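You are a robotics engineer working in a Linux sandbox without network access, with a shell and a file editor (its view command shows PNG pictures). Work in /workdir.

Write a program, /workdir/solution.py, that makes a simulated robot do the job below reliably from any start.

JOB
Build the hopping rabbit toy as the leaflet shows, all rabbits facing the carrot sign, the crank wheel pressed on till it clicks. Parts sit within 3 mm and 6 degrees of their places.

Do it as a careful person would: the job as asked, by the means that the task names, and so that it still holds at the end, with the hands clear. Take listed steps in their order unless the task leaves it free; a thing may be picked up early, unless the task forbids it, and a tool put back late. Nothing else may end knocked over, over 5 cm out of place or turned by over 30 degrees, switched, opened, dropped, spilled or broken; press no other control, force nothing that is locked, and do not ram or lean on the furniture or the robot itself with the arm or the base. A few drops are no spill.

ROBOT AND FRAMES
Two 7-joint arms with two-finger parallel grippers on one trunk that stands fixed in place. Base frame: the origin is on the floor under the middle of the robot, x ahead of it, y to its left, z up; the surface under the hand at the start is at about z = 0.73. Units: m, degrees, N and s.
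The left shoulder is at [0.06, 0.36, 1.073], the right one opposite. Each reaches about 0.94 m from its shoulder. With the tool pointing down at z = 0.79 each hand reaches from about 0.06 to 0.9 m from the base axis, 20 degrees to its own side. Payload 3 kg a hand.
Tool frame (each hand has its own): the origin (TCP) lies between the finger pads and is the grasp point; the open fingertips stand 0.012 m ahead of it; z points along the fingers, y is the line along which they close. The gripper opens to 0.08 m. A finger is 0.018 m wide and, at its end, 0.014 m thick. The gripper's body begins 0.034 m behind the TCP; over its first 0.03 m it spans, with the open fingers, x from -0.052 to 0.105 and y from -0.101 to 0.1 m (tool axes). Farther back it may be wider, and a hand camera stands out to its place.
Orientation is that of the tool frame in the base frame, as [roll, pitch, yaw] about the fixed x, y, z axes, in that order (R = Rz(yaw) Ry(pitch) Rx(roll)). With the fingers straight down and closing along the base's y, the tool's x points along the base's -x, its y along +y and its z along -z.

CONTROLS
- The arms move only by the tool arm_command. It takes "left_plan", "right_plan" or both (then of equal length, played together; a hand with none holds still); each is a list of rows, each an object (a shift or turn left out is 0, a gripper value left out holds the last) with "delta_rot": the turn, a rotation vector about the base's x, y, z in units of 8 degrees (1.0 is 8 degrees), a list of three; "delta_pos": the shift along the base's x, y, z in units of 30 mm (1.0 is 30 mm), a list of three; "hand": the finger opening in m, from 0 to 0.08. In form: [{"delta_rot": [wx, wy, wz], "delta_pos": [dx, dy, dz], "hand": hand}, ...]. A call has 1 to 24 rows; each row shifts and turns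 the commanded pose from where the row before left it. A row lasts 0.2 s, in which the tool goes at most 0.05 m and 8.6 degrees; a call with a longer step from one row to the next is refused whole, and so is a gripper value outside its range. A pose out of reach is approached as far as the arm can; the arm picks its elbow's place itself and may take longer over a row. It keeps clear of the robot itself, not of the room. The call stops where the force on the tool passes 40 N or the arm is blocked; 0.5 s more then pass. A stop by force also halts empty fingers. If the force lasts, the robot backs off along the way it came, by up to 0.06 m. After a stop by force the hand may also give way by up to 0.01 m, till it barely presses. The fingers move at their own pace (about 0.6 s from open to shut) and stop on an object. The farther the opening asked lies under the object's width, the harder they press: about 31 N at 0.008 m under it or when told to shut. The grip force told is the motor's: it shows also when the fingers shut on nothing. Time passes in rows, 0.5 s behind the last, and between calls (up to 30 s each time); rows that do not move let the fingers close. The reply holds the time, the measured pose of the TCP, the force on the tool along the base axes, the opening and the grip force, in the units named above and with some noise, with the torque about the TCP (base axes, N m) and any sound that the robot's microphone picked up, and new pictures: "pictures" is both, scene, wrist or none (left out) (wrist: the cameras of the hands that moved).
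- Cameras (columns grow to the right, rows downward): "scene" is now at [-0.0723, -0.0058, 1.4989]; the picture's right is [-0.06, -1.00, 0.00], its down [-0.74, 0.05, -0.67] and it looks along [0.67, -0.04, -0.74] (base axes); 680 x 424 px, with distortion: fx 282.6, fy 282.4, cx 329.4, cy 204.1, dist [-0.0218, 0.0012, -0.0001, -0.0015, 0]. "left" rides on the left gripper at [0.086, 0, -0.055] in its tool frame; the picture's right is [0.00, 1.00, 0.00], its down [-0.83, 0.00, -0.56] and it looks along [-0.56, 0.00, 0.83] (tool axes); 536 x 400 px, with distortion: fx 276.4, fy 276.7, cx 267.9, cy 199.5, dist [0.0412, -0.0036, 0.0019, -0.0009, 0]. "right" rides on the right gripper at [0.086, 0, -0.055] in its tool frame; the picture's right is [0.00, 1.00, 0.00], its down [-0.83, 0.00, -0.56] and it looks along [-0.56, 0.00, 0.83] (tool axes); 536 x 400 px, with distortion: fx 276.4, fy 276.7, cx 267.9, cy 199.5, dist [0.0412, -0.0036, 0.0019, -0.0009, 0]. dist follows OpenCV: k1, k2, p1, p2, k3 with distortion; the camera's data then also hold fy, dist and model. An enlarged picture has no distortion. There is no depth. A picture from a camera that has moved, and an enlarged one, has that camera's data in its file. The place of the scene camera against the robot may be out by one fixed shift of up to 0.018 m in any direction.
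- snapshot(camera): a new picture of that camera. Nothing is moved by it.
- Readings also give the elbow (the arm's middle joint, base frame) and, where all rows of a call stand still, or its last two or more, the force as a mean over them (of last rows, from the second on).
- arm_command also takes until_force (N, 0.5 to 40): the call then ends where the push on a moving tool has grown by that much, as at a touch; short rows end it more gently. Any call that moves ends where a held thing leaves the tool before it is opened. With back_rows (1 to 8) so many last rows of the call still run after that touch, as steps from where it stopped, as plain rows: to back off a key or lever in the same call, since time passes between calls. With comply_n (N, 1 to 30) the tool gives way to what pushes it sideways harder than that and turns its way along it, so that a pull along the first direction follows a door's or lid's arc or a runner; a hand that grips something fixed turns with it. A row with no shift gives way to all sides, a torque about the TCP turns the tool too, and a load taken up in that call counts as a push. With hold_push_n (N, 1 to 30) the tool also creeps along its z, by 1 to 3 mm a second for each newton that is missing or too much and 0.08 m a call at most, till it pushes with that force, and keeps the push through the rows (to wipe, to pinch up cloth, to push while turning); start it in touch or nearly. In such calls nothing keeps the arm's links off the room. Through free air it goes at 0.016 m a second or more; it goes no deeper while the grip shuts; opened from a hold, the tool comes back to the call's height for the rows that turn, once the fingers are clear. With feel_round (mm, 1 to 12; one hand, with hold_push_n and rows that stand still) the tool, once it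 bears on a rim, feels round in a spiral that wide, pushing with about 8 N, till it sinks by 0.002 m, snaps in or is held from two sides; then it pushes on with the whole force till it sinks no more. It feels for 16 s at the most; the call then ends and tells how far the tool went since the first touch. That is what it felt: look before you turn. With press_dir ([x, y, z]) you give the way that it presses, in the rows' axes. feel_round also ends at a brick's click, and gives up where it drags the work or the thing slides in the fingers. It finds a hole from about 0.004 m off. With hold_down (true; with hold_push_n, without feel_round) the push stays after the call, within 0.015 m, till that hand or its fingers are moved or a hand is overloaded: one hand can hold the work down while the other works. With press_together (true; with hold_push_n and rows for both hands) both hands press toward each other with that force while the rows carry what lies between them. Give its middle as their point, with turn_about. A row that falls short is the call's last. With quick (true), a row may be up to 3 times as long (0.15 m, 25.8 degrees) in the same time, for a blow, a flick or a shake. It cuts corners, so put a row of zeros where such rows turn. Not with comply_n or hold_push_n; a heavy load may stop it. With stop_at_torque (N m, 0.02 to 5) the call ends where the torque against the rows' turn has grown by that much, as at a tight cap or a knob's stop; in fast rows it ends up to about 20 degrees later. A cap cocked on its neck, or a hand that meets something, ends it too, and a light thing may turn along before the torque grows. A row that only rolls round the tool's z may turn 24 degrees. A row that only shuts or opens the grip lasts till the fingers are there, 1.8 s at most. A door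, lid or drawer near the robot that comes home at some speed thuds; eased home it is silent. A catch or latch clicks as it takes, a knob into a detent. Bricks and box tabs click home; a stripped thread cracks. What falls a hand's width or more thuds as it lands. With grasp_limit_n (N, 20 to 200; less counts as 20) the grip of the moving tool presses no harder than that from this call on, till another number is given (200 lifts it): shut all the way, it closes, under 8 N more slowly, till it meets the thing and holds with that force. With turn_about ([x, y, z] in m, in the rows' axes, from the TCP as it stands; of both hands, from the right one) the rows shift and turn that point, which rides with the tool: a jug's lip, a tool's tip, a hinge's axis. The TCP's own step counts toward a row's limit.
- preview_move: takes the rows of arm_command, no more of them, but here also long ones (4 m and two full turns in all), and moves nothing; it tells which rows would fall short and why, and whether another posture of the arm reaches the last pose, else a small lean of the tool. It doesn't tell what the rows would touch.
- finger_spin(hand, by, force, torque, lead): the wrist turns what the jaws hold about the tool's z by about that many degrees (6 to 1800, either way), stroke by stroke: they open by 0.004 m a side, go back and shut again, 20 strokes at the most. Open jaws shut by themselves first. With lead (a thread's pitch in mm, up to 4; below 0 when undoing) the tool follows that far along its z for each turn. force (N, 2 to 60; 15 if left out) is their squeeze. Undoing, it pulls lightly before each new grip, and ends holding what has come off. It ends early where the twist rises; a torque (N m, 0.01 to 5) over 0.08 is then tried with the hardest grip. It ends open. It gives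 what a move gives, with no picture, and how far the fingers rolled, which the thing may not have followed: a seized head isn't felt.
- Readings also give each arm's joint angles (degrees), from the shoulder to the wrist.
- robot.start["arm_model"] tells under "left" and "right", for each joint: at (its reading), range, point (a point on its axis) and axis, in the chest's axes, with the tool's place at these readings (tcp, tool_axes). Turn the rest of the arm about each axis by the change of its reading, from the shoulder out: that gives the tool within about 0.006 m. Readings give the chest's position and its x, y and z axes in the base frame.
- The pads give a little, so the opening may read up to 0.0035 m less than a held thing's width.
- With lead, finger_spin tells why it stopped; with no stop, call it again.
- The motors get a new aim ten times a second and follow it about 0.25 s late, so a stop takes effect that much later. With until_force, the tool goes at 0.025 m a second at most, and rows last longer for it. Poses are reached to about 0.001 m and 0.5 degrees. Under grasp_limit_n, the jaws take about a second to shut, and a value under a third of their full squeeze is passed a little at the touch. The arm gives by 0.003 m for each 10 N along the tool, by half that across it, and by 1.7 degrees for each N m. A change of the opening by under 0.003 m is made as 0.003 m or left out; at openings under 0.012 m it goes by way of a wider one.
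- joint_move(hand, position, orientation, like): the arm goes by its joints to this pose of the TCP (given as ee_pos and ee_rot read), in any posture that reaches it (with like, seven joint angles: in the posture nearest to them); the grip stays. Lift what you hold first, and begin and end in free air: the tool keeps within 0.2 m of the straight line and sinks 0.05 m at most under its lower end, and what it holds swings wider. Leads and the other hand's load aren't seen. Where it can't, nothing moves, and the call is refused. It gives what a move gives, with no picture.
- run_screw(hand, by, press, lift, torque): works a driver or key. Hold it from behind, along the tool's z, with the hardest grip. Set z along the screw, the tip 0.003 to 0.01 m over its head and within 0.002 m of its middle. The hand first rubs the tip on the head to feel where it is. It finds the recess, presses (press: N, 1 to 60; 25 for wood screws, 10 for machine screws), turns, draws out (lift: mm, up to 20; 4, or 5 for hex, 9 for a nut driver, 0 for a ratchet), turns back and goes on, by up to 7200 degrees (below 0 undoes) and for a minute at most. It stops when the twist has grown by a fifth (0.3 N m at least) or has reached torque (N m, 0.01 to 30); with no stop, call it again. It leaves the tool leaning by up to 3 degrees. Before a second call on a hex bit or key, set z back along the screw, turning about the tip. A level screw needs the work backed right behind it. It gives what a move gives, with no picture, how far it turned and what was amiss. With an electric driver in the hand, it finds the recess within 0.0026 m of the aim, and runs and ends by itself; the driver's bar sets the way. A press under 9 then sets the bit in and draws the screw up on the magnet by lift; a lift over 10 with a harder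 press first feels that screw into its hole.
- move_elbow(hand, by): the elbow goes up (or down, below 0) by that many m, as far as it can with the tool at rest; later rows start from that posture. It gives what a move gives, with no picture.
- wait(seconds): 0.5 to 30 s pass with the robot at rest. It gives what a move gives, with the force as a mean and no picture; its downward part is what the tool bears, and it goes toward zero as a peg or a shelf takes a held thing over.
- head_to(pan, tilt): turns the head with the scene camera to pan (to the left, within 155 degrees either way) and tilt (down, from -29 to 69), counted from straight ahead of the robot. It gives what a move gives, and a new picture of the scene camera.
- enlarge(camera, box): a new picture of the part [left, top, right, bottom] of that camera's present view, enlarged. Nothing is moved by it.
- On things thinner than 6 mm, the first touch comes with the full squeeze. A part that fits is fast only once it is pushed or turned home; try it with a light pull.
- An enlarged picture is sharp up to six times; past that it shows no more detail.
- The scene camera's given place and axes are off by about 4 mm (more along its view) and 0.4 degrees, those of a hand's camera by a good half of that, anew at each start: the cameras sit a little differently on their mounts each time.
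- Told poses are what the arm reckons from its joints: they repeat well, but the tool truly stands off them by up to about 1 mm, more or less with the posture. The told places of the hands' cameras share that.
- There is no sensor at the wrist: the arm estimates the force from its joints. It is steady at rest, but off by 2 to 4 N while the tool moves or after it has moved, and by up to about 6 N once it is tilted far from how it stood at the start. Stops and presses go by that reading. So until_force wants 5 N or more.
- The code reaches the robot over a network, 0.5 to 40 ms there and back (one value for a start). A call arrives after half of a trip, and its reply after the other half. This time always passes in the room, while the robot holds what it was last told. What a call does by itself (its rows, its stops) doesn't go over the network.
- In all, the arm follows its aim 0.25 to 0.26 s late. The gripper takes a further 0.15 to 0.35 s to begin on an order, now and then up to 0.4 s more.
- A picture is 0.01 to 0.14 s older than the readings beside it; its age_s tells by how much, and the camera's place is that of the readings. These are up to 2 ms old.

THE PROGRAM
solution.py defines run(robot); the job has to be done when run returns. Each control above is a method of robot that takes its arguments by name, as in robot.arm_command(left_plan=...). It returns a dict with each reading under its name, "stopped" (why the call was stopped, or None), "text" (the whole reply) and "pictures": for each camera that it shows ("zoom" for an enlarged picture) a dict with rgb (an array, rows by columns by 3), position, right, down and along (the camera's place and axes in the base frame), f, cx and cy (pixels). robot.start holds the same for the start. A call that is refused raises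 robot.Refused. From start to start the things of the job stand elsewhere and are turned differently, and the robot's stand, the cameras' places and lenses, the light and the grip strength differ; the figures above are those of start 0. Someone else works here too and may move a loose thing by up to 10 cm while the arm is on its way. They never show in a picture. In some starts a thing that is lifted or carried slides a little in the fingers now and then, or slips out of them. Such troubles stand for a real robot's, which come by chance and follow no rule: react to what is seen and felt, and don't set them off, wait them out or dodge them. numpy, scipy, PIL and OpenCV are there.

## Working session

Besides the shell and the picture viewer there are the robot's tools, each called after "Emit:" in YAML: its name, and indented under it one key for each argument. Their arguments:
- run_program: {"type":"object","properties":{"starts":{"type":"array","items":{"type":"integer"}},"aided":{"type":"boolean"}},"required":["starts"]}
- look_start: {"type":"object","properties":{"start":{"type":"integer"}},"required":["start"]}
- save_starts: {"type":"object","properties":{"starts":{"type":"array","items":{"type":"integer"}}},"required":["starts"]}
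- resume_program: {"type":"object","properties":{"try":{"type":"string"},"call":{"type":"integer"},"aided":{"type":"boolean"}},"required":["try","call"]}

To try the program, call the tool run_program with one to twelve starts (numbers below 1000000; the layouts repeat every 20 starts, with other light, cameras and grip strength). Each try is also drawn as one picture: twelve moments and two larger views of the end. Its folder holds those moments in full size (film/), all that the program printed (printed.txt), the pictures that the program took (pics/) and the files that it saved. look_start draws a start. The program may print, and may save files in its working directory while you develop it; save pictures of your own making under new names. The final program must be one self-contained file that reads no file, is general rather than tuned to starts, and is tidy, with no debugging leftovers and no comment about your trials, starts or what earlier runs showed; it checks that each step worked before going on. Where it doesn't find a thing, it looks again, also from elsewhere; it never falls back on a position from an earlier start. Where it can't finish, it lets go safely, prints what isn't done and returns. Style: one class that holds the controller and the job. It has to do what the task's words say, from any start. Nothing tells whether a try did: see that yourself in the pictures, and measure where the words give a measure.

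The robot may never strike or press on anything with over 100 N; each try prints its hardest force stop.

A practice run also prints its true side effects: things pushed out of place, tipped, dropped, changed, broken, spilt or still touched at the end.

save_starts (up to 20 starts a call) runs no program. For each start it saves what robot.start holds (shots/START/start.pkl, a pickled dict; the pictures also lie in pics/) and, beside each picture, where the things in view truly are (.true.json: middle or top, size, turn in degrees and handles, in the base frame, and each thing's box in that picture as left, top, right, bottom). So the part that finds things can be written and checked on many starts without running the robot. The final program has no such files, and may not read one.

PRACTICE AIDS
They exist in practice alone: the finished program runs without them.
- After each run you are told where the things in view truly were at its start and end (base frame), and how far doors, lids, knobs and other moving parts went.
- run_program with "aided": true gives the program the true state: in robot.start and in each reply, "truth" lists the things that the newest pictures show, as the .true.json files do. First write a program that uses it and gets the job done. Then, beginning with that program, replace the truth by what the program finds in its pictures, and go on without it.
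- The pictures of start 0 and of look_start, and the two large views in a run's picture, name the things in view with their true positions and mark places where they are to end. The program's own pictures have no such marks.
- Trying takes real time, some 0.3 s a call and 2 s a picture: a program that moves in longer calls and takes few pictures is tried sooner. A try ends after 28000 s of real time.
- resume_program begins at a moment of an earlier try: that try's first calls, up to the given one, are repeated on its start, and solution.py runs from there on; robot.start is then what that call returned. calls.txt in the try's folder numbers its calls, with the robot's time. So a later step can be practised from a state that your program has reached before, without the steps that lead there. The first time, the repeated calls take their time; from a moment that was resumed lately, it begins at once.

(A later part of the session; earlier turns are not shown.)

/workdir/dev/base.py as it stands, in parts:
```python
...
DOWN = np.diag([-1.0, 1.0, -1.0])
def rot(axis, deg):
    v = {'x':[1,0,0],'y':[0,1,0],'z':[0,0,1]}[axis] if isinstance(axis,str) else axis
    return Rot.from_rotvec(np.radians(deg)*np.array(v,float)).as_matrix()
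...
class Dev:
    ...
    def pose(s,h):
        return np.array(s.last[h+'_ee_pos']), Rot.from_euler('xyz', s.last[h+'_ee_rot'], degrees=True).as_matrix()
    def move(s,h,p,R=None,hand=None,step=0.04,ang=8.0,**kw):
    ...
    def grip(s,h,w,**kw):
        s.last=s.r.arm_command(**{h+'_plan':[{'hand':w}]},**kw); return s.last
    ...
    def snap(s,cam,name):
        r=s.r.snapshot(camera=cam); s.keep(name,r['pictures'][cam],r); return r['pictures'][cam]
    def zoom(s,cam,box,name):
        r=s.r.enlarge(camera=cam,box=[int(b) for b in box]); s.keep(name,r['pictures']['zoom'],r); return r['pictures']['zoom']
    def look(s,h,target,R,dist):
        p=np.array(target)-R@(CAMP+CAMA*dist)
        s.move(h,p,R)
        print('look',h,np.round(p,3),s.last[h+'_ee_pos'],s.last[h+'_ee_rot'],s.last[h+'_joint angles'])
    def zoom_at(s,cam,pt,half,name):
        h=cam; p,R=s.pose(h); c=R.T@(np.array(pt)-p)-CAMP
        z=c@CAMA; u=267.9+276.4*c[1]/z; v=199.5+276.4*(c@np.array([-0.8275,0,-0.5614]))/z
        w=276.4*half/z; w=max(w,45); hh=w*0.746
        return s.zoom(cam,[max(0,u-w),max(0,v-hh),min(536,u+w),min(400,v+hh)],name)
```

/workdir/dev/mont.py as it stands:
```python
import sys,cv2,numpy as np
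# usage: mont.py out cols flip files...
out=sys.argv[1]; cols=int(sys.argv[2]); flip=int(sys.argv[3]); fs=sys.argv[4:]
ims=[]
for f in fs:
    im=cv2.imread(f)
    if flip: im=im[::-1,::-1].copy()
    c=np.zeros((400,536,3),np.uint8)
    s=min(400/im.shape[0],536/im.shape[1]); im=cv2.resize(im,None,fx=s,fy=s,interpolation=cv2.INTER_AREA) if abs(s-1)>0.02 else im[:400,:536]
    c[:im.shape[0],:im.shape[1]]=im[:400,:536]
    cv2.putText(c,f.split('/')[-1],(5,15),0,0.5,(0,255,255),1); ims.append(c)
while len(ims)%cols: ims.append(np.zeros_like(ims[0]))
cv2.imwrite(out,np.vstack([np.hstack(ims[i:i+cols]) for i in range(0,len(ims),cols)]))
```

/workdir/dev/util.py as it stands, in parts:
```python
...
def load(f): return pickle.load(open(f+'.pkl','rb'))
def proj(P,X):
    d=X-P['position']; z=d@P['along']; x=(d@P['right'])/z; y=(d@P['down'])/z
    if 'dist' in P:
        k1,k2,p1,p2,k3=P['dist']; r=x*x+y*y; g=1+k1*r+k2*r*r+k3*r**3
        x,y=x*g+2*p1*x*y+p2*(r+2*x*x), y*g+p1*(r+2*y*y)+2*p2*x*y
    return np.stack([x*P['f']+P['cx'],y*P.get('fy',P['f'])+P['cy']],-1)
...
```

```bash
cd /workdir; cat > dev/e4.py <<'E'
def run(robot):
    d=Dev(robot)
    B=np.array([0.615,-0.05,0])
    def P(x,y,z): return B+[x,y,z]
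    d.move('left',[0.45,0.42,1.05],DOWN)
    for j,(t,R) in enumerate(((P(-0.12,-0.05,0.77),DOWN),(P(-0.12,0.0,0.77),rot('z',-90)@DOWN))):
        d.look('right',t,R,0.2)
        for i in range(9):
            z=d.zoom('right',[200,150,334,250],'w%d_%d'%(j,i))
            r=pickle.load(open('w%d_%d.pkl'%(j,i),'rb'))['rep']
            print(r['clock'],r['right_ee_pos'],r['right_ee_rot'],z['position'],z['along'],z['right'],z['age_s'],r['chest position'],r['right_force'])
            if i>=1: d.last=robot.wait(seconds=0.5 if i<6 else 3)
    print(d.last['text'])
E
cat dev/base.py dev/e4.py > solution.py
```

```text
(no output)
```

Emit:
run_program:
  starts: [0]
  aided: true

```text
start 0: the program crashed; ended at 4 s after 3 calls; force stops 0; side effects: none; picture: runs/006_start0/film.png
truly, at the start (base frame, m): end wall middle [0.685, 0.14, 0.804], turned -90.0 degrees; end wall middle [0.685, 0.195, 0.804], turned -90.0 degrees; cam shaft middle [0.57, -0.057, 0.779], turned -146.0 degrees; grass deck middle [0.493, -0.05, 0.765], turned -90.0 degrees; guide block middle [0.545, -0.235, 0.763], turned -90.0 degrees; white hopping rabbit middle [0.545, 0.12, 0.807], turned -90.0 degrees; guide block middle [0.545, -0.29, 0.763], turned -90.0 degrees; pink hopping rabbit middle [0.545, 0.192, 0.807], turned -90.0 degrees; guide block middle [0.545, -0.345, 0.763], turned -90.0 degrees; yellow hopping rabbit middle [0.545, 0.264, 0.807], turned -90.0 degrees; carrot sign middle [0.685, -0.34, 0.787], turned -90.0 degrees; crank wheel middle [0.685, -0.259, 0.772], turned 163.0 degrees; toy plinth middle [0.675, -0.05, 0.759], turned -90.0 degrees; cam toy board middle [0.615, -0.05, 0.757], turned -90.0 degrees; cam toy leaflet middle [0.932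, -0.078, 0.863], turned -78.0 degrees
truly, at the end (base frame, m): end wall middle [0.685, 0.14, 0.804], turned -90.0 degrees; end wall middle [0.685, 0.195, 0.804], turned -90.0 degrees; cam shaft middle [0.57, -0.057, 0.779], turned -146.0 degrees; grass deck middle [0.493, -0.05, 0.765], turned -90.0 degrees; guide block middle [0.545, -0.235, 0.763], turned -90.0 degrees; white hopping rabbit middle [0.545, 0.12, 0.807], turned -90.0 degrees; guide block middle [0.545, -0.29, 0.763], turned -90.0 degrees; pink hopping rabbit middle [0.545, 0.192, 0.807], turned -90.0 degrees; guide block middle [0.545, -0.345, 0.763], turned -90.0 degrees; yellow hopping rabbit middle [0.545, 0.264, 0.807], turned -90.0 degrees; carrot sign middle [0.685, -0.34, 0.787], turned -90.0 degrees; crank wheel middle [0.685, -0.259, 0.772], turned 163.0 degrees; cam toy board middle [0.615, -0.05, 0.757], turned -90.0 degrees; toy plinth middle [0.675, -0.05, 0.759], turned -90.0 degrees
look right [ 0.469 -0.1    0.881] [0.4688, -0.1001, 0.8804] [-179.9, 0.1, -180.0] [20.6, 8.5, 11.5, 140.5, -3.5, 31.2, 35.0]
Traceback (most recent call last):
  File "solution.py", line 57, in run
    print(r['clock'],r['right_ee_pos'],r['right_ee_rot'],z['position'],z['along'],z['right'],z['age_s'],r['chest position'],r['right_force'])
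          ~^^^^^^^^^
KeyError: 'clock'
```

```bash
cd /workdir; python3 - <<'E'
import pickle
print(pickle.load(open('runs/006_start0/w0_0.pkl','rb'))['rep'].keys())
print(pickle.load(open('runs/006_start0/w0_0.pkl','rb'))['rep']['text'][:600])
print(pickle.load(open('runs/005_start0/a0.pkl','rb'))['rep'].keys())
E
sed -i "s/r=pickle.load.*/r=d.last/" dev/e4.py; cat dev/base.py dev/e4.py > solution.py
```

```text
dict_keys(['stopped', 'text', '3.97 times; it has an f, cx and cy of its own', 'truth'])
3.97 times; it has an f, cx and cy of its own
dict_keys(['stopped', 'text', 'taken', 'truth'])
```

Emit:
run_program:
  starts: [0]
  aided: true

```text
start 0: the program ran to its end; ended at 39 s after 37 calls; force stops 0; side effects: none; picture: runs/007_start0/film.png
truly, at the start (base frame, m): end wall middle [0.685, 0.14, 0.804], turned -90.0 degrees; end wall middle [0.685, 0.195, 0.804], turned -90.0 degrees; cam shaft middle [0.57, -0.057, 0.779], turned -146.0 degrees; grass deck middle [0.493, -0.05, 0.765], turned -90.0 degrees; guide block middle [0.545, -0.235, 0.763], turned -90.0 degrees; white hopping rabbit middle [0.545, 0.12, 0.807], turned -90.0 degrees; guide block middle [0.545, -0.29, 0.763], turned -90.0 degrees; pink hopping rabbit middle [0.545, 0.192, 0.807], turned -90.0 degrees; guide block middle [0.545, -0.345, 0.763], turned -90.0 degrees; yellow hopping rabbit middle [0.545, 0.264, 0.807], turned -90.0 degrees; carrot sign middle [0.685, -0.34, 0.787], turned -90.0 degrees; crank wheel middle [0.685, -0.259, 0.772], turned 163.0 degrees; toy plinth middle [0.675, -0.05, 0.759], turned -90.0 degrees; cam toy board middle [0.615, -0.05, 0.757], turned -90.0 degrees; cam toy leaflet middle [0.932, -0.078, 0.863],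 turned -78.0 degrees
truly, at the end (base frame, m): end wall middle [0.685, 0.14, 0.804], turned -90.0 degrees; end wall middle [0.685, 0.195, 0.804], turned -90.0 degrees; cam shaft middle [0.57, -0.057, 0.779], turned -146.0 degrees; grass deck middle [0.493, -0.05, 0.765], turned -90.0 degrees; guide block middle [0.545, -0.235, 0.763], turned -90.0 degrees; white hopping rabbit middle [0.545, 0.12, 0.807], turned -90.0 degrees; guide block middle [0.545, -0.29, 0.763], turned -90.0 degrees; pink hopping rabbit middle [0.545, 0.192, 0.807], turned -90.0 degrees; guide block middle [0.545, -0.345, 0.763], turned -90.0 degrees; yellow hopping rabbit middle [0.545, 0.264, 0.807], turned -90.0 degrees; carrot sign middle [0.685, -0.34, 0.787], turned -90.0 degrees; crank wheel middle [0.685, -0.259, 0.772], turned 163.0 degrees; cam toy board middle [0.615, -0.05, 0.757], turned -90.0 degrees; toy plinth middle [0.675, -0.05, 0.759], turned -90.0 degrees; cam toy leaflet middle [0.932, -0.078, 0.863], turned -78.0 degrees
0.0001, 0.0, 1.0731] [-1.6, 0.1, 1.8]
look right [ 0.495 -0.024  0.881] [0.495, -0.0233, 0.8808] [-179.9, 0.2, 89.6] [63.9, 18.9, -25.9, 126.9, 13.5, 36.9, 118.8]
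23.0 [0.495, -0.0233, 0.8808] [-179.9, 0.2, 89.6] [0.4954 0.0634 0.9342] [-0.0059 -0.5652 -0.8249] [ 1.     -0.0072 -0.0021] 0.134 [0.0, 0.0, 1.0731] [0.5, 0.5, -1.0]
23.0 [0.495, -0.0233, 0.8808] [-179.9, 0.2, 89.6] [0.4955 0.0633 0.9341] [-0.006  -0.5655 -0.8247] [ 1.     -0.0073 -0.0022] 0.131 [0.0, 0.0, 1.0731] [0.5, 0.5, -1.0]
24.1 [0.4947, -0.0233, 0.8804] [-179.9, 0.3, 89.8] [0.4952 0.0634 0.9338] [-0.0044 -0.566  -0.8244] [ 1.     -0.005  -0.0019] 0.114 [0.0001, 0.0, 1.0731] [-0.4, -0.1, -0.7]
25.1 [0.4947, -0.0233, 0.8804] [-179.9, 0.2, 89.8] [0.4952 0.0634 0.9339] [-0.0044 -0.566  -0.8245] [ 1.     -0.005  -0.0018] 0.131 [0.0001, 0.0, 1.0731] [-0.4, -0.1, -0.8]
26.1 [0.4947, -0.0233, 0.8804] [-179.9, 0.2, 89.8] [0.4952 0.0634 0.9339] [-0.0044 -0.566  -0.8245] [ 1.     -0.005  -0.0018] 0.115 [0.0001, 0.0, 1.0731] [-0.4, -0.1, -0.7]
27.2 [0.4947, -0.0233, 0.8804] [-179.9, 0.2, 89.8] [0.4952 0.0634 0.9339] [-0.0044 -0.566  -0.8245] [ 1.     -0.005  -0.0019] 0.132 [0.0001, 0.0, 1.0731] [-0.4, -0.2, -0.8]
28.2 [0.4947, -0.0233, 0.8804] [-179.9, 0.2, 89.8] [0.4952 0.0634 0.9339] [-0.0044 -0.566  -0.8245] [ 1.     -0.0051 -0.0018] 0.106 [0.0001, 0.0, 1.0731] [-0.4, -0.1, -0.8]
31.8 [0.4947, -0.0233, 0.8804] [-179.9, 0.2, 89.8] [0.4952 0.0634 0.9339] [-0.0044 -0.566  -0.8245] [ 1.     -0.005  -0.0018] 0.133 [0.0001, 0.0, 1.0731] [-0.2, -0.1, -0.9]
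35.3 [0.4947, -0.0233, 0.8804] [-179.9, 0.2, 89.8] [0.4952 0.0634 0.9339] [-0.0044 -0.566  -0.8245] [ 1.     -0.005  -0.0018] 0.108 [0.0001, 0.0, 1.0731] [-0.3, -0.1, -0.9]
clock: 38.9
left_ee_pos: [0.4497, 0.4198, 1.0503]
left_ee_rot: [-180.0, 0.0, -179.9]
left_force: [1.5, -1.6, -0.6]
left_mean force: [1.39, -1.6, -0.58]
left_torque: [0.26, 0.16, 0.09]
left_finger_gap: 0.0801
left_grip_force: 0.1
left_joint angles: [3.3, -26.1, -11.5, 147.9, -5.9, 57.8, -3.8]
left_elbow: [-0.0052, 0.38, 1.392]
right_ee_pos: [0.4947, -0.0233, 0.8804]
right_ee_rot: [-179.9, 0.2, 89.8]
right_force: [-0.3, 0.0, -0.9]
right_mean force: [-0.27, -0.08, -0.84]
right_torque: [-0.06, -0.05, -0.07]
right_finger_gap: 0.0801
right_grip_force: 0.0
right_joint angles: [63.9, 18.9, -25.8, 127.0, 13.4, 36.9, 118.8]
right_elbow: [0.1679, -0.2212, 1.3481]
chest position: [0.0001, 0.0, 1.0731]
chest axes: [[1.0, 0.0, 0.0], [0.0, 1.0, 0.0], [0.0, 0.0, 1.0]]
head pan, tilt: [-3.6, 47.8]
```

```bash
cd /workdir; head -10 runs/007_start0/printed.txt; python3 - <<'E'
import sys; sys.path.insert(0,'dev')
from zoomchk import *
for j in (0,1):
  A=load('runs/007_start0/w%d_8'%j); a=cv2.cvtColor(A['rgb'],cv2.COLOR_RGB2GRAY).astype('f4')
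  for i in range(8):
    Z=load('runs/007_start0/w%d_%d'%(j,i)); b=cv2.cvtColor(Z['rgb'],cv2.COLOR_RGB2GRAY).astype('f4')
    cc,M=cv2.findTransformECC(a,b,np.eye(2,3,dtype='f4'),cv2.MOTION_TRANSLATION,(3,100,1e-6),None,3)
    X=A['position']+A['along']*0.2
    print(j,i,np.round(M[:,2],2),np.round(proj(Z,X)-proj(A,X),2))
E
```

```text
look right [ 0.469 -0.1    0.881] [0.4682, -0.1002, 0.8808] [-179.9, 0.1, -180.0] [20.6, 8.4, 11.6, 140.6, -3.5, 31.2, 35.0]
3.9 [0.4682, -0.1002, 0.8808] [-179.9, 0.1, -180.0] [ 0.3825 -0.0993  0.9345] [ 0.5624 -0.0012 -0.8268] [-0.      1.     -0.0016] 0.116 [0.0001, -0.0001, 1.0731] [-1.9, 0.2, 1.4]
3.9 [0.4682, -0.1002, 0.8808] [-179.9, 0.1, -180.0] [ 0.3824 -0.0992  0.9346] [ 0.5623 -0.0009 -0.8269] [-2.0e-04  1.0e+00 -1.4e-03] 0.136 [0.0001, -0.0001, 1.0731] [-1.9, 0.2, 1.4]
5.0 [0.4683, -0.1001, 0.8809] [-180.0, -0.1, -179.9] [ 0.3827 -0.0993  0.9348] [ 5.609e-01  1.000e-04 -8.278e-01] [-1.e-03  1.e+00 -6.e-04] 0.109 [0.0001, 0.0, 1.0731] [-1.6, 0.2, 1.8]
6.0 [0.4683, -0.1001, 0.881] [-180.0, -0.1, -179.9] [ 0.3827 -0.0993  0.9348] [ 5.610e-01  2.000e-04 -8.278e-01] [-1.e-03  1.e+00 -6.e-04] 0.136 [0.0001, 0.0, 1.0731] [-1.6, 0.3, 1.9]
7.1 [0.4683, -0.1001, 0.881] [-180.0, -0.1, -179.9] [ 0.3827 -0.0993  0.9348] [ 5.610e-01  2.000e-04 -8.278e-01] [-1.e-03  1.e+00 -6.e-04] 0.12 [0.0001, 0.0, 1.0731] [-1.5, 0.2, 1.8]
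8.1 [0.4683, -0.1001, 0.881] [-180.0, -0.1, -179.9] [ 0.3827 -0.0993  0.9348] [ 5.610e-01  1.000e-04 -8.278e-01] [-1.e-03  1.e+00 -6.e-04] 0.127 [0.0001, 0.0, 1.0731] [-1.6, 0.2, 1.8]
9.2 [0.4683, -0.1001, 0.881] [-180.0, -0.1, -179.9] [ 0.3827 -0.0993  0.9348] [ 5.610e-01  1.000e-04 -8.278e-01] [-1.e-03  1.e+00 -6.e-04] 0.12 [0.0001, 0.0, 1.0731] [-1.6, 0.1, 1.9]
12.7 [0.4683, -0.1001, 0.881] [-180.0, -0.1, -179.9] [ 0.3827 -0.0993  0.9348] [ 5.610e-01  1.000e-04 -8.278e-01] [-1.e-03  1.e+00 -6.e-04] 0.138 [0.0001, 0.0, 1.0731] [-1.7, 0.2, 1.8]
16.3 [0.4683, -0.1001, 0.881] [-180.0, -0.1, -179.9] [ 0.3827 -0.0993  0.9348] [ 5.610e-01  1.000e-04 -8.278e-01] [-1.e-03  1.e+00 -6.e-04] 0.132 [0.0001, 0.0, 1.0731] [-1.6, 0.1, 1.8]
0 0 [0.35 0.14] [ 1.52 -0.05]
0 1 [0.35 0.13] [0.67 0.24]
0 2 [-0.05  0.09] [0.   0.09]
0 3 [-0.1  -0.08] [-0. -0.]
0 4 [-0.05 -0.02] [-0. -0.]
0 5 [0.04 0.01] [0. 0.]
0 6 [ 0.09 -0.05] [0. 0.]
0 7 [ 0.04 -0.13] [0. 0.]
1 0 [-2.53  3.25] [0.54 0.05]
1 1 [-0.55  2.68] [ 0.14 -0.48]
1 2 [0.11 0.01] [0.09 0.16]
1 3 [-0.11 -0.06] [0. 0.]
1 4 [-0.04 -0.01] [0. 0.]
1 5 [ 0.02 -0.01] [0.09 0.  ]
1 6 [-0.05 -0.11] [0.06 0.  ]
1 7 [-0.01 -0.02] [0. 0.]
```

```bash
cd /workdir
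cat > dev/e5.py <<'E'
def run(robot):
    d=Dev(robot)
    B=np.array([0.615,-0.05,0])
    def P(x,y,z): return B+[x,y,z]
    def w(): d.last=robot.wait(seconds=0.5)
    def err(h,p,R):
        q,S=d.pose(h); return np.round((q-p)*1000,1),np.round(np.degrees(Rot.from_matrix(S@R.T).as_rotvec()),1)
    def fine(h,p,R,n=3,verbose=True):
        for i in range(n):
            d.move(h,p,R); w()
            if verbose: print(' fine',*err(h,p,R))
    d.move('right',[0.45,-0.45,1.05],DOWN)
    d.move('left',P(0.07,0.19,0.93),DOWN,hand=0.03); w()
    p0=d.pose('left')[0]
    for i in range(3):
        d.last=robot.arm_command(left_plan=[{}]); w(); print('zero',*err('left',p0,DOWN))
    for ax in range(3):
      for i in range(5):
        v=[0,0,0]; v[ax]=0.2/30
        d.last=robot.arm_command(left_plan=[{'delta_pos':v}]); w(); print('step',ax,*err('left',p0,DOWN))
    fine('left',P(0.07,0.19,0.90),DOWN,4)
    fine('left',P(0.07,0.19,0.835),DOWN,2)
    d.grip('left',0.0); print(d.last['left_finger_gap'],d.last['left_grip_force'],d.last['left_force'])
    w(); d.snap('left','wa')
    d.move('left',P(0.07,0.19,0.95),DOWN); w(); print(d.last['left_finger_gap'],d.last['left_force']); d.snap('left','wb')
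    d.move('left',P(-0.05,0.10,0.96),DOWN); w()
    R=rot('z',90)@rot('y',-45)@DOWN
    d.look('right',P(-0.05,0.1,0.925),R,0.2); w(); d.snap('right','wc')
    d.zoom_at('right',P(-0.05,0.1,0.885),0.045,'wd')
    d.zoom_at('right',P(-0.05,0.1,0.925),0.08,'we')
    d.zoom_at('left',P(-0.09,0.1,0.885),0.02,'wf')
    d.zoom_at('right',P(-0.05,0.1,0.975),0.04,'wg')
    d.snap('scene','ws')
E
cat dev/base.py dev/e5.py > solution.py
```

```text
(no output)
```

Emit:
run_program:
  starts: [0]
  aided: true

```text
start 0: the program ran to its end; ended at 58 s after 67 calls; force stops 0; side effects: hop wall is still touched; picture: runs/008_start0/film.png
truly, at the start (base frame, m): end wall middle [0.685, 0.14, 0.804], turned -90.0 degrees; end wall middle [0.685, 0.195, 0.804], turned -90.0 degrees; cam shaft middle [0.57, -0.057, 0.779], turned -146.0 degrees; grass deck middle [0.493, -0.05, 0.765], turned -90.0 degrees; guide block middle [0.545, -0.235, 0.763], turned -90.0 degrees; white hopping rabbit middle [0.545, 0.12, 0.807], turned -90.0 degrees; guide block middle [0.545, -0.29, 0.763], turned -90.0 degrees; pink hopping rabbit middle [0.545, 0.192, 0.807], turned -90.0 degrees; guide block middle [0.545, -0.345, 0.763], turned -90.0 degrees; yellow hopping rabbit middle [0.545, 0.264, 0.807], turned -90.0 degrees; carrot sign middle [0.685, -0.34, 0.787], turned -90.0 degrees; crank wheel middle [0.685, -0.259, 0.772], turned 163.0 degrees; toy plinth middle [0.675, -0.05, 0.759], turned -90.0 degrees; cam toy board middle [0.615, -0.05, 0.757], turned -90.0 degrees; cam toy leaflet middle [0.932, -0.078, 0.863], turned -78.0 degrees
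truly, at the end (base frame, m): end wall middle [0.566, 0.054, 0.926], turned -89.0 degrees; end wall middle [0.685, 0.195, 0.804], turned -90.0 degrees; cam shaft middle [0.57, -0.057, 0.779], turned -146.0 degrees; grass deck middle [0.493, -0.05, 0.765], turned -90.0 degrees; guide block middle [0.545, -0.235, 0.763], turned -90.0 degrees; white hopping rabbit middle [0.545, 0.12, 0.807], turned -90.0 degrees; guide block middle [0.545, -0.29, 0.763], turned -90.0 degrees; pink hopping rabbit middle [0.545, 0.192, 0.807], turned -90.0 degrees; guide block middle [0.545, -0.345, 0.763], turned -90.0 degrees; yellow hopping rabbit middle [0.545, 0.264, 0.807], turned -90.0 degrees; carrot sign middle [0.685, -0.34, 0.787], turned -90.0 degrees; crank wheel middle [0.685, -0.259, 0.772], turned 163.0 degrees; cam toy board middle [0.615, -0.05, 0.757], turned -90.0 degrees; toy plinth middle [0.675, -0.05, 0.759], turned -90.0 degrees; cam toy leaflet middle [0.932, -0.078, 0.863], turned -78.0 degrees
zero [0.1 0.  0. ] [ 0.1  0.2 -0. ]
zero [0.1 0.  0. ] [ 0.1  0.2 -0. ]
zero [0.1 0.  0. ] [ 0.1  0.2 -0. ]
step 0 [ 0.1 -0.1  0. ] [ 0.1  0.2 -0. ]
step 0 [ 0.1 -0.1  0. ] [ 0.1  0.2 -0. ]
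step 0 [ 0.8 -0.3  0. ] [ 0.1  0.2 -0. ]
step 0 [ 0.8 -0.3  0. ] [ 0.1  0.2 -0. ]
step 0 [ 0.8 -0.3  0. ] [ 0.1  0.2 -0. ]
step 1 [ 0.8 -0.3  0. ] [ 0.1  0.2 -0. ]
step 1 [ 0.8 -0.3  0. ] [ 0.1  0.2 -0. ]
step 1 [ 0.8 -0.3  0. ] [ 0.1  0.2 -0. ]
step 1 [0.8 0.6 0.3] [ 0.1  0.2 -0. ]
step 1 [0.8 0.6 0.3] [ 0.1  0.2 -0. ]
step 2 [0.8 0.6 0.3] [ 0.1  0.2 -0. ]
step 2 [0.8 0.6 0.3] [ 0.1  0.2 -0. ]
step 2 [0.8 0.6 1.1] [ 0.1  0.2 -0. ]
step 2 [0.8 0.6 1.1] [ 0.1  0.2 -0. ]
step 2 [0.8 0.6 1.1] [ 0.1  0.2 -0. ]
 fine [0.1 0.4 0.1] [ 0.1 -0.3  0. ]
 fine [-0.1 -0.1  0. ] [-0.2  0.  -0. ]
 fine [ 0.  -0.2  0.1] [-0.2  0.  -0. ]
 fine [ 0.  -0.2  0.1] [0.3 0.  0. ]
 fine [ 0.5  0.2 -0.5] [-0.2  0.2  0. ]
 fine [-0.5  0.   0.1] [ 0.1 -0.1  0. ]
0.0046 30.7 [1.4, -0.3, 0.2]
0.0046 [1.1, -0.6, -0.4]
look right [ 0.565 -0.047  0.985] [0.5652, -0.0516, 0.9865] [-179.4, 46.0, -89.8] [36.6, 10.0, -13.4, 125.2, 68.7, 47.3, -116.8]
```

```bash
cd /workdir; r=runs/008_start0; python3 dev/mont.py pics/m1.png 3 1 $r/{wa,wb,wc,wd,we,wf,wg,ws}.png
```

```text
(no output)
```

View /workdir/pics/m1.png

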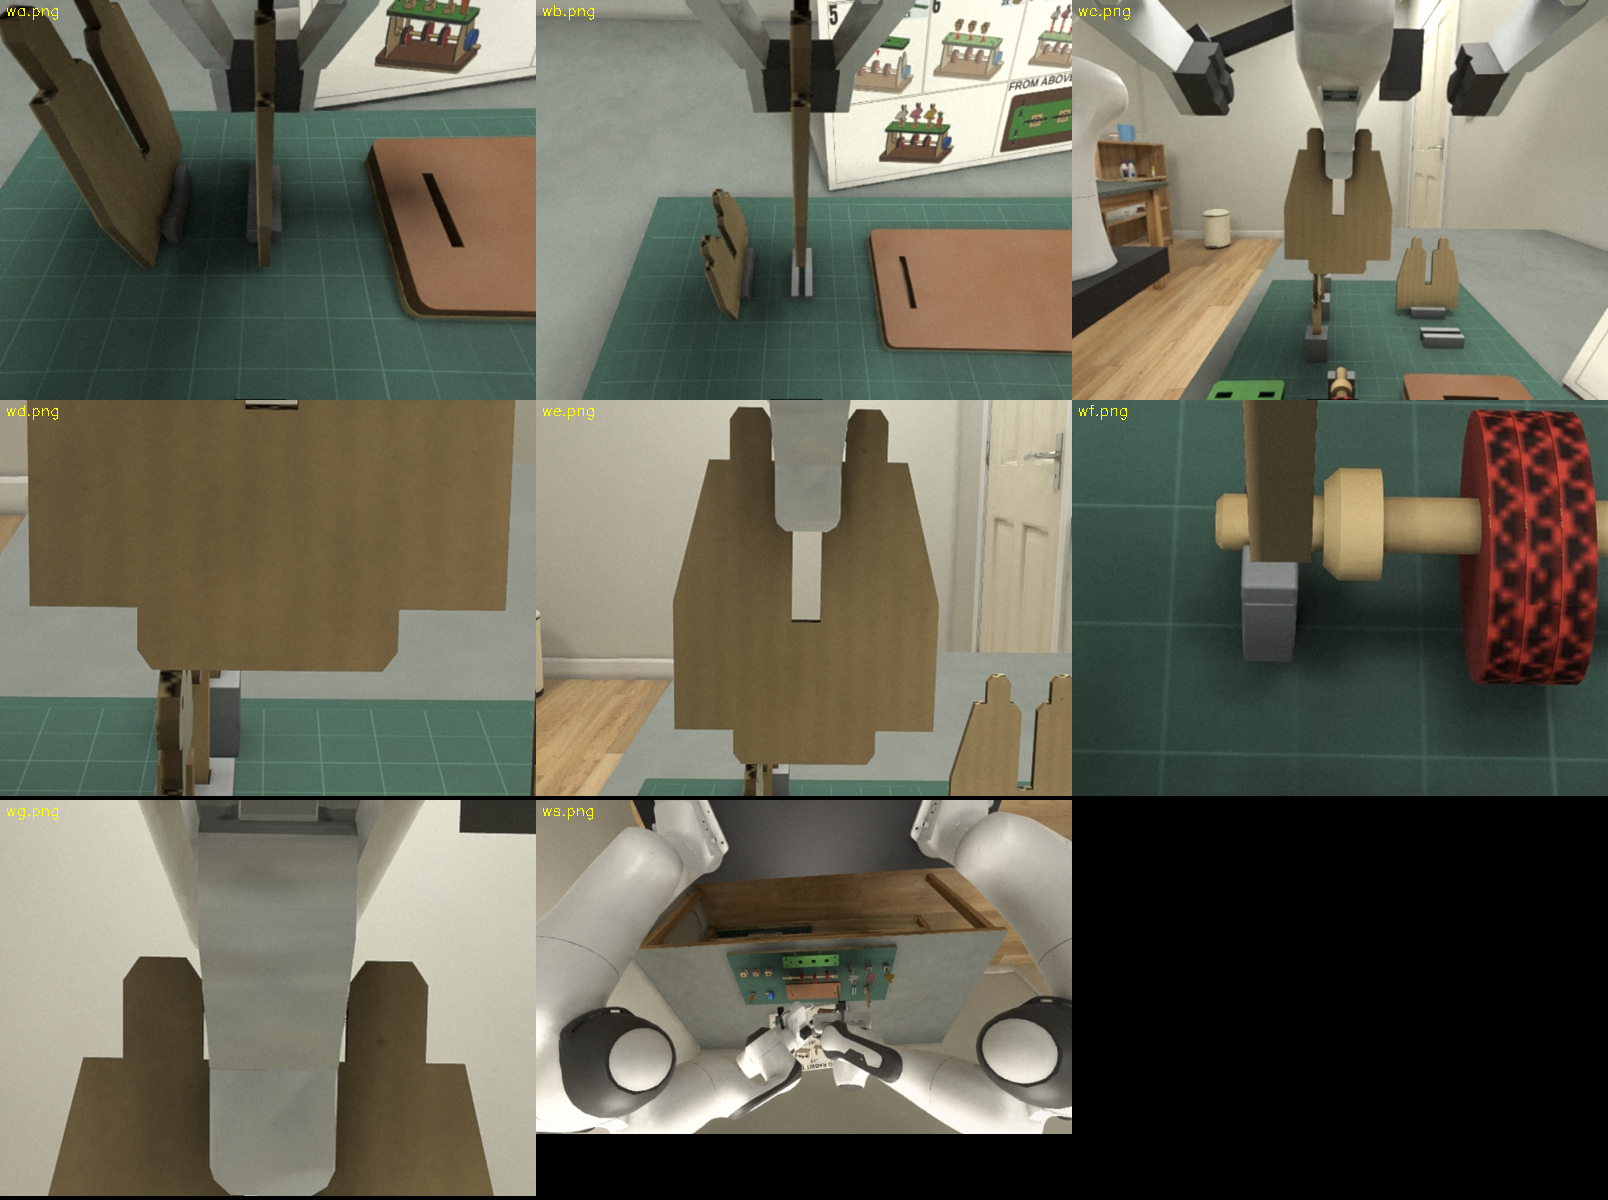

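```bash
cd /workdir; cat >> dev/base.py <<'E'
    def w(s,t=0.5): s.last=s.r.wait(seconds=t); return s.last
    def fine(s,h,p,R,n=2):
        for i in range(n): s.move(h,p,R); s.w()
    def err(s,h,p,R):
        q,S=s.pose(h); return np.round((q-p)*1000,1),np.round(np.degrees(Rot.from_matrix(S@R.T).as_rotvec()),1)
E
cat > dev/e6.py <<'E'
def run(robot):
    d=Dev(robot)
    B=np.array([0.615,-0.05,0])
    def P(x,y,z): return B+[x,y,z]
    d.move('right',[0.45,-0.45,1.05],DOWN)
    d.move('left',[0.45,0.45,1.05],DOWN)
    # left camera looks along -y, level
    RL=rot('z',-90)@rot('y',-55.85)@DOWN
    spot=np.array([0.50,-0.15,0.98])
    d.look('left',spot-[0,0,0.0],RL,0.36); d.w()
    Z90=rot('z',90)@DOWN
    for name,pick,R,op in (('guide',P(-0.07,-0.185,0.777),DOWN,0.04),('carrot',P(0.07,-0.29,0.803),Z90,0.03)):
        d.move('right',pick+[0,0,0.1],R,hand=op); d.fine('right',pick+[0,0,0.03],R,1); d.fine('right',pick,R)
        d.grip('right',0); print(name,d.last['right_finger_gap'],d.last['right_force'])
        d.move('right',pick+[0,0,0.1],R); d.w(); d.snap('right',name+'_own')
        d.zoom_at('right',d.pose('right')[0]-[0,0,0.012 if name=='guide' else 0.03],0.03 if name=='guide' else 0.05,name+'_ownz')
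        d.move('right',spot,DOWN); d.w(); d.snap('left',name+'_a')
        d.zoom_at('left',spot-[0,0,0.02],0.05,name+'_az')
        d.move('right',spot,Z90); d.w(); d.snap('left',name+'_b')
        d.zoom_at('left',spot-[0,0,0.02],0.05,name+'_bz')
        d.move('right',pick+[0,0,0.1],R); d.fine('right',pick+[0,0,0.03],R,3)
        d.move('right',pick,R,until_force=8); print('back',d.err('right',pick,R),d.last['right_force'])
        d.grip('right',op); d.move('right',pick+[0,0,0.15],R)
    # plinth push
    d.move('right',P(0.06,-0.15,0.9),DOWN,hand=0.0); d.move('right',P(0.06,-0.148,0.772),DOWN); d.w()
    for i in range(6):
        d.move('right',d.pose('right')[0]+[0,0.004,0],DOWN,until_force=15); d.w(); print('push',d.last['right_ee_pos'],d.last['right_mean force'])
    d.move('right',P(0.06,-0.148,0.772),DOWN);d.move('right',P(0.06,-0.15,0.9),DOWN)
    d.move('right',[0.45,-0.45,1.05],DOWN)
    pick=P(-0.07,0.313,0.835); R=rot('z',-90)@DOWN
    d.move('left',pick+[0,0,0.13],R,hand=0.03); d.fine('left',pick+[0,0,0.04],R,1); d.fine('left',pick,R)
    d.grip('left',0); print('rabbit',d.last['left_finger_gap'],d.last['left_force'])
    d.move('left',pick+[0,0,0.1],R); d.w(); d.snap('left','rab_own'); d.zoom_at('left',d.pose('left')[0]-[0,0,0.075],0.02,'rab_ownz')
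    spot=np.array([0.50,0.18,1.0])
    d.move('left',spot,R)
    d.look('right',spot-[0,0,0.04],rot('z',90)@rot('y',-55.85)@DOWN,0.36); d.w()
    d.snap('right','rab_a'); d.zoom_at('right',spot-[0,0,0.05],0.05,'rab_az')
    d.move('left',spot,DOWN); d.w()
    d.snap('right','rab_b'); d.zoom_at('right',spot-[0,0,0.05],0.05,'rab_bz'); d.zoom_at('right',spot-[0,0,0.0],0.05,'rab_bz2')
E
cat dev/base.py dev/e6.py > solution.py
```

```text
(no output)
```

Emit:
run_program:
  starts: [0]
  aided: true

```text
start 0: the program ran to its end; ended at 114 s after 104 calls; force stops 0; side effects: hop yellow is still touched; picture: runs/009_start0/film.png
truly, at the start (base frame, m): end wall middle [0.685, 0.14, 0.804], turned -90.0 degrees; end wall middle [0.685, 0.195, 0.804], turned -90.0 degrees; cam shaft middle [0.57, -0.057, 0.779], turned -146.0 degrees; grass deck middle [0.493, -0.05, 0.765], turned -90.0 degrees; guide block middle [0.545, -0.235, 0.763], turned -90.0 degrees; white hopping rabbit middle [0.545, 0.12, 0.807], turned -90.0 degrees; guide block middle [0.545, -0.29, 0.763], turned -90.0 degrees; pink hopping rabbit middle [0.545, 0.192, 0.807], turned -90.0 degrees; guide block middle [0.545, -0.345, 0.763], turned -90.0 degrees; yellow hopping rabbit middle [0.545, 0.264, 0.807], turned -90.0 degrees; carrot sign middle [0.685, -0.34, 0.787], turned -90.0 degrees; crank wheel middle [0.685, -0.259, 0.772], turned 163.0 degrees; toy plinth middle [0.675, -0.05, 0.759], turned -90.0 degrees; cam toy board middle [0.615, -0.05, 0.757], turned -90.0 degrees; cam toy leaflet middle [0.932, -0.078, 0.863], turned -78.0 degrees
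truly, at the end (base frame, m): end wall middle [0.685, 0.14, 0.804], turned -90.0 degrees; end wall middle [0.685, 0.195, 0.804], turned -90.0 degrees; cam shaft middle [0.57, -0.057, 0.779], turned -148.0 degrees; grass deck middle [0.493, -0.05, 0.765], turned -90.0 degrees; guide block middle [0.545, -0.235, 0.763], turned -90.0 degrees; white hopping rabbit middle [0.545, 0.12, 0.807], turned -90.0 degrees; guide block middle [0.545, -0.29, 0.763], turned -90.0 degrees; pink hopping rabbit middle [0.545, 0.192, 0.807], turned -90.0 degrees; guide block middle [0.545, -0.345, 0.763], turned -90.0 degrees; yellow hopping rabbit middle [0.497, 0.18, 0.972], turned 0.0 degrees; carrot sign middle [0.686, -0.34, 0.787], turned -90.0 degrees; crank wheel middle [0.685, -0.259, 0.772], turned 163.0 degrees; cam toy board middle [0.615, -0.05, 0.757], turned -90.0 degrees; toy plinth middle [0.675, -0.035, 0.759], turned -90.0 degrees
look left [0.5   0.116 1.02 ] [0.5012, 0.1157, 1.0205] [179.8, 55.9, 89.9] [83.9, -13.4, -66.0, 141.4, 64.6, 45.7, -121.7]
guide 0.0213 [-1.6, 0.6, 1.0]
back (array([-0.1,  0.2,  0.3]), array([ 0.2, -0. , -0.2])) [2.1, 1.4, 0.6]
carrot 0.0049 [-3.0, 0.4, -1.3]
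back (array([-0.1, -0.3,  0.2]), array([-0.1, -0.1,  0.2])) [-0.3, 2.1, 0.3]
push [0.6747, -0.1941, 0.7726] [-0.37, -0.46, -1.55]
push [0.6746, -0.19, 0.7728] [-0.97, 1.06, -2.23]
push [0.675, -0.1863, 0.7732] [-1.51, -1.16, -0.47]
push [0.6749, -0.1821, 0.7721] [-1.39, -0.73, -0.48]
push [0.6752, -0.1776, 0.7726] [-2.05, 1.07, 0.78]
push [0.6745, -0.1735, 0.7723] [-0.77, 1.21, 0.1]
rabbit 0.0049 [0.7, -1.4, -0.9]
look right [ 0.5   -0.086  1.   ] [0.5008, -0.0858, 0.9994] [-179.7, 55.7, -89.8] [109.7, -44.4, -86.3, 145.2, 25.1, 19.4, -96.3]
```

```bash
cd /workdir; r=runs/009_start0; python3 dev/mont.py pics/m1.png 4 1 $r/{guide_own,guide_ownz,guide_a,guide_az,guide_b,carrot_ownz,carrot_az,carrot_bz,rab_own,rab_ownz,rab_az,rab_bz}.png
```

```text
(no output)
```

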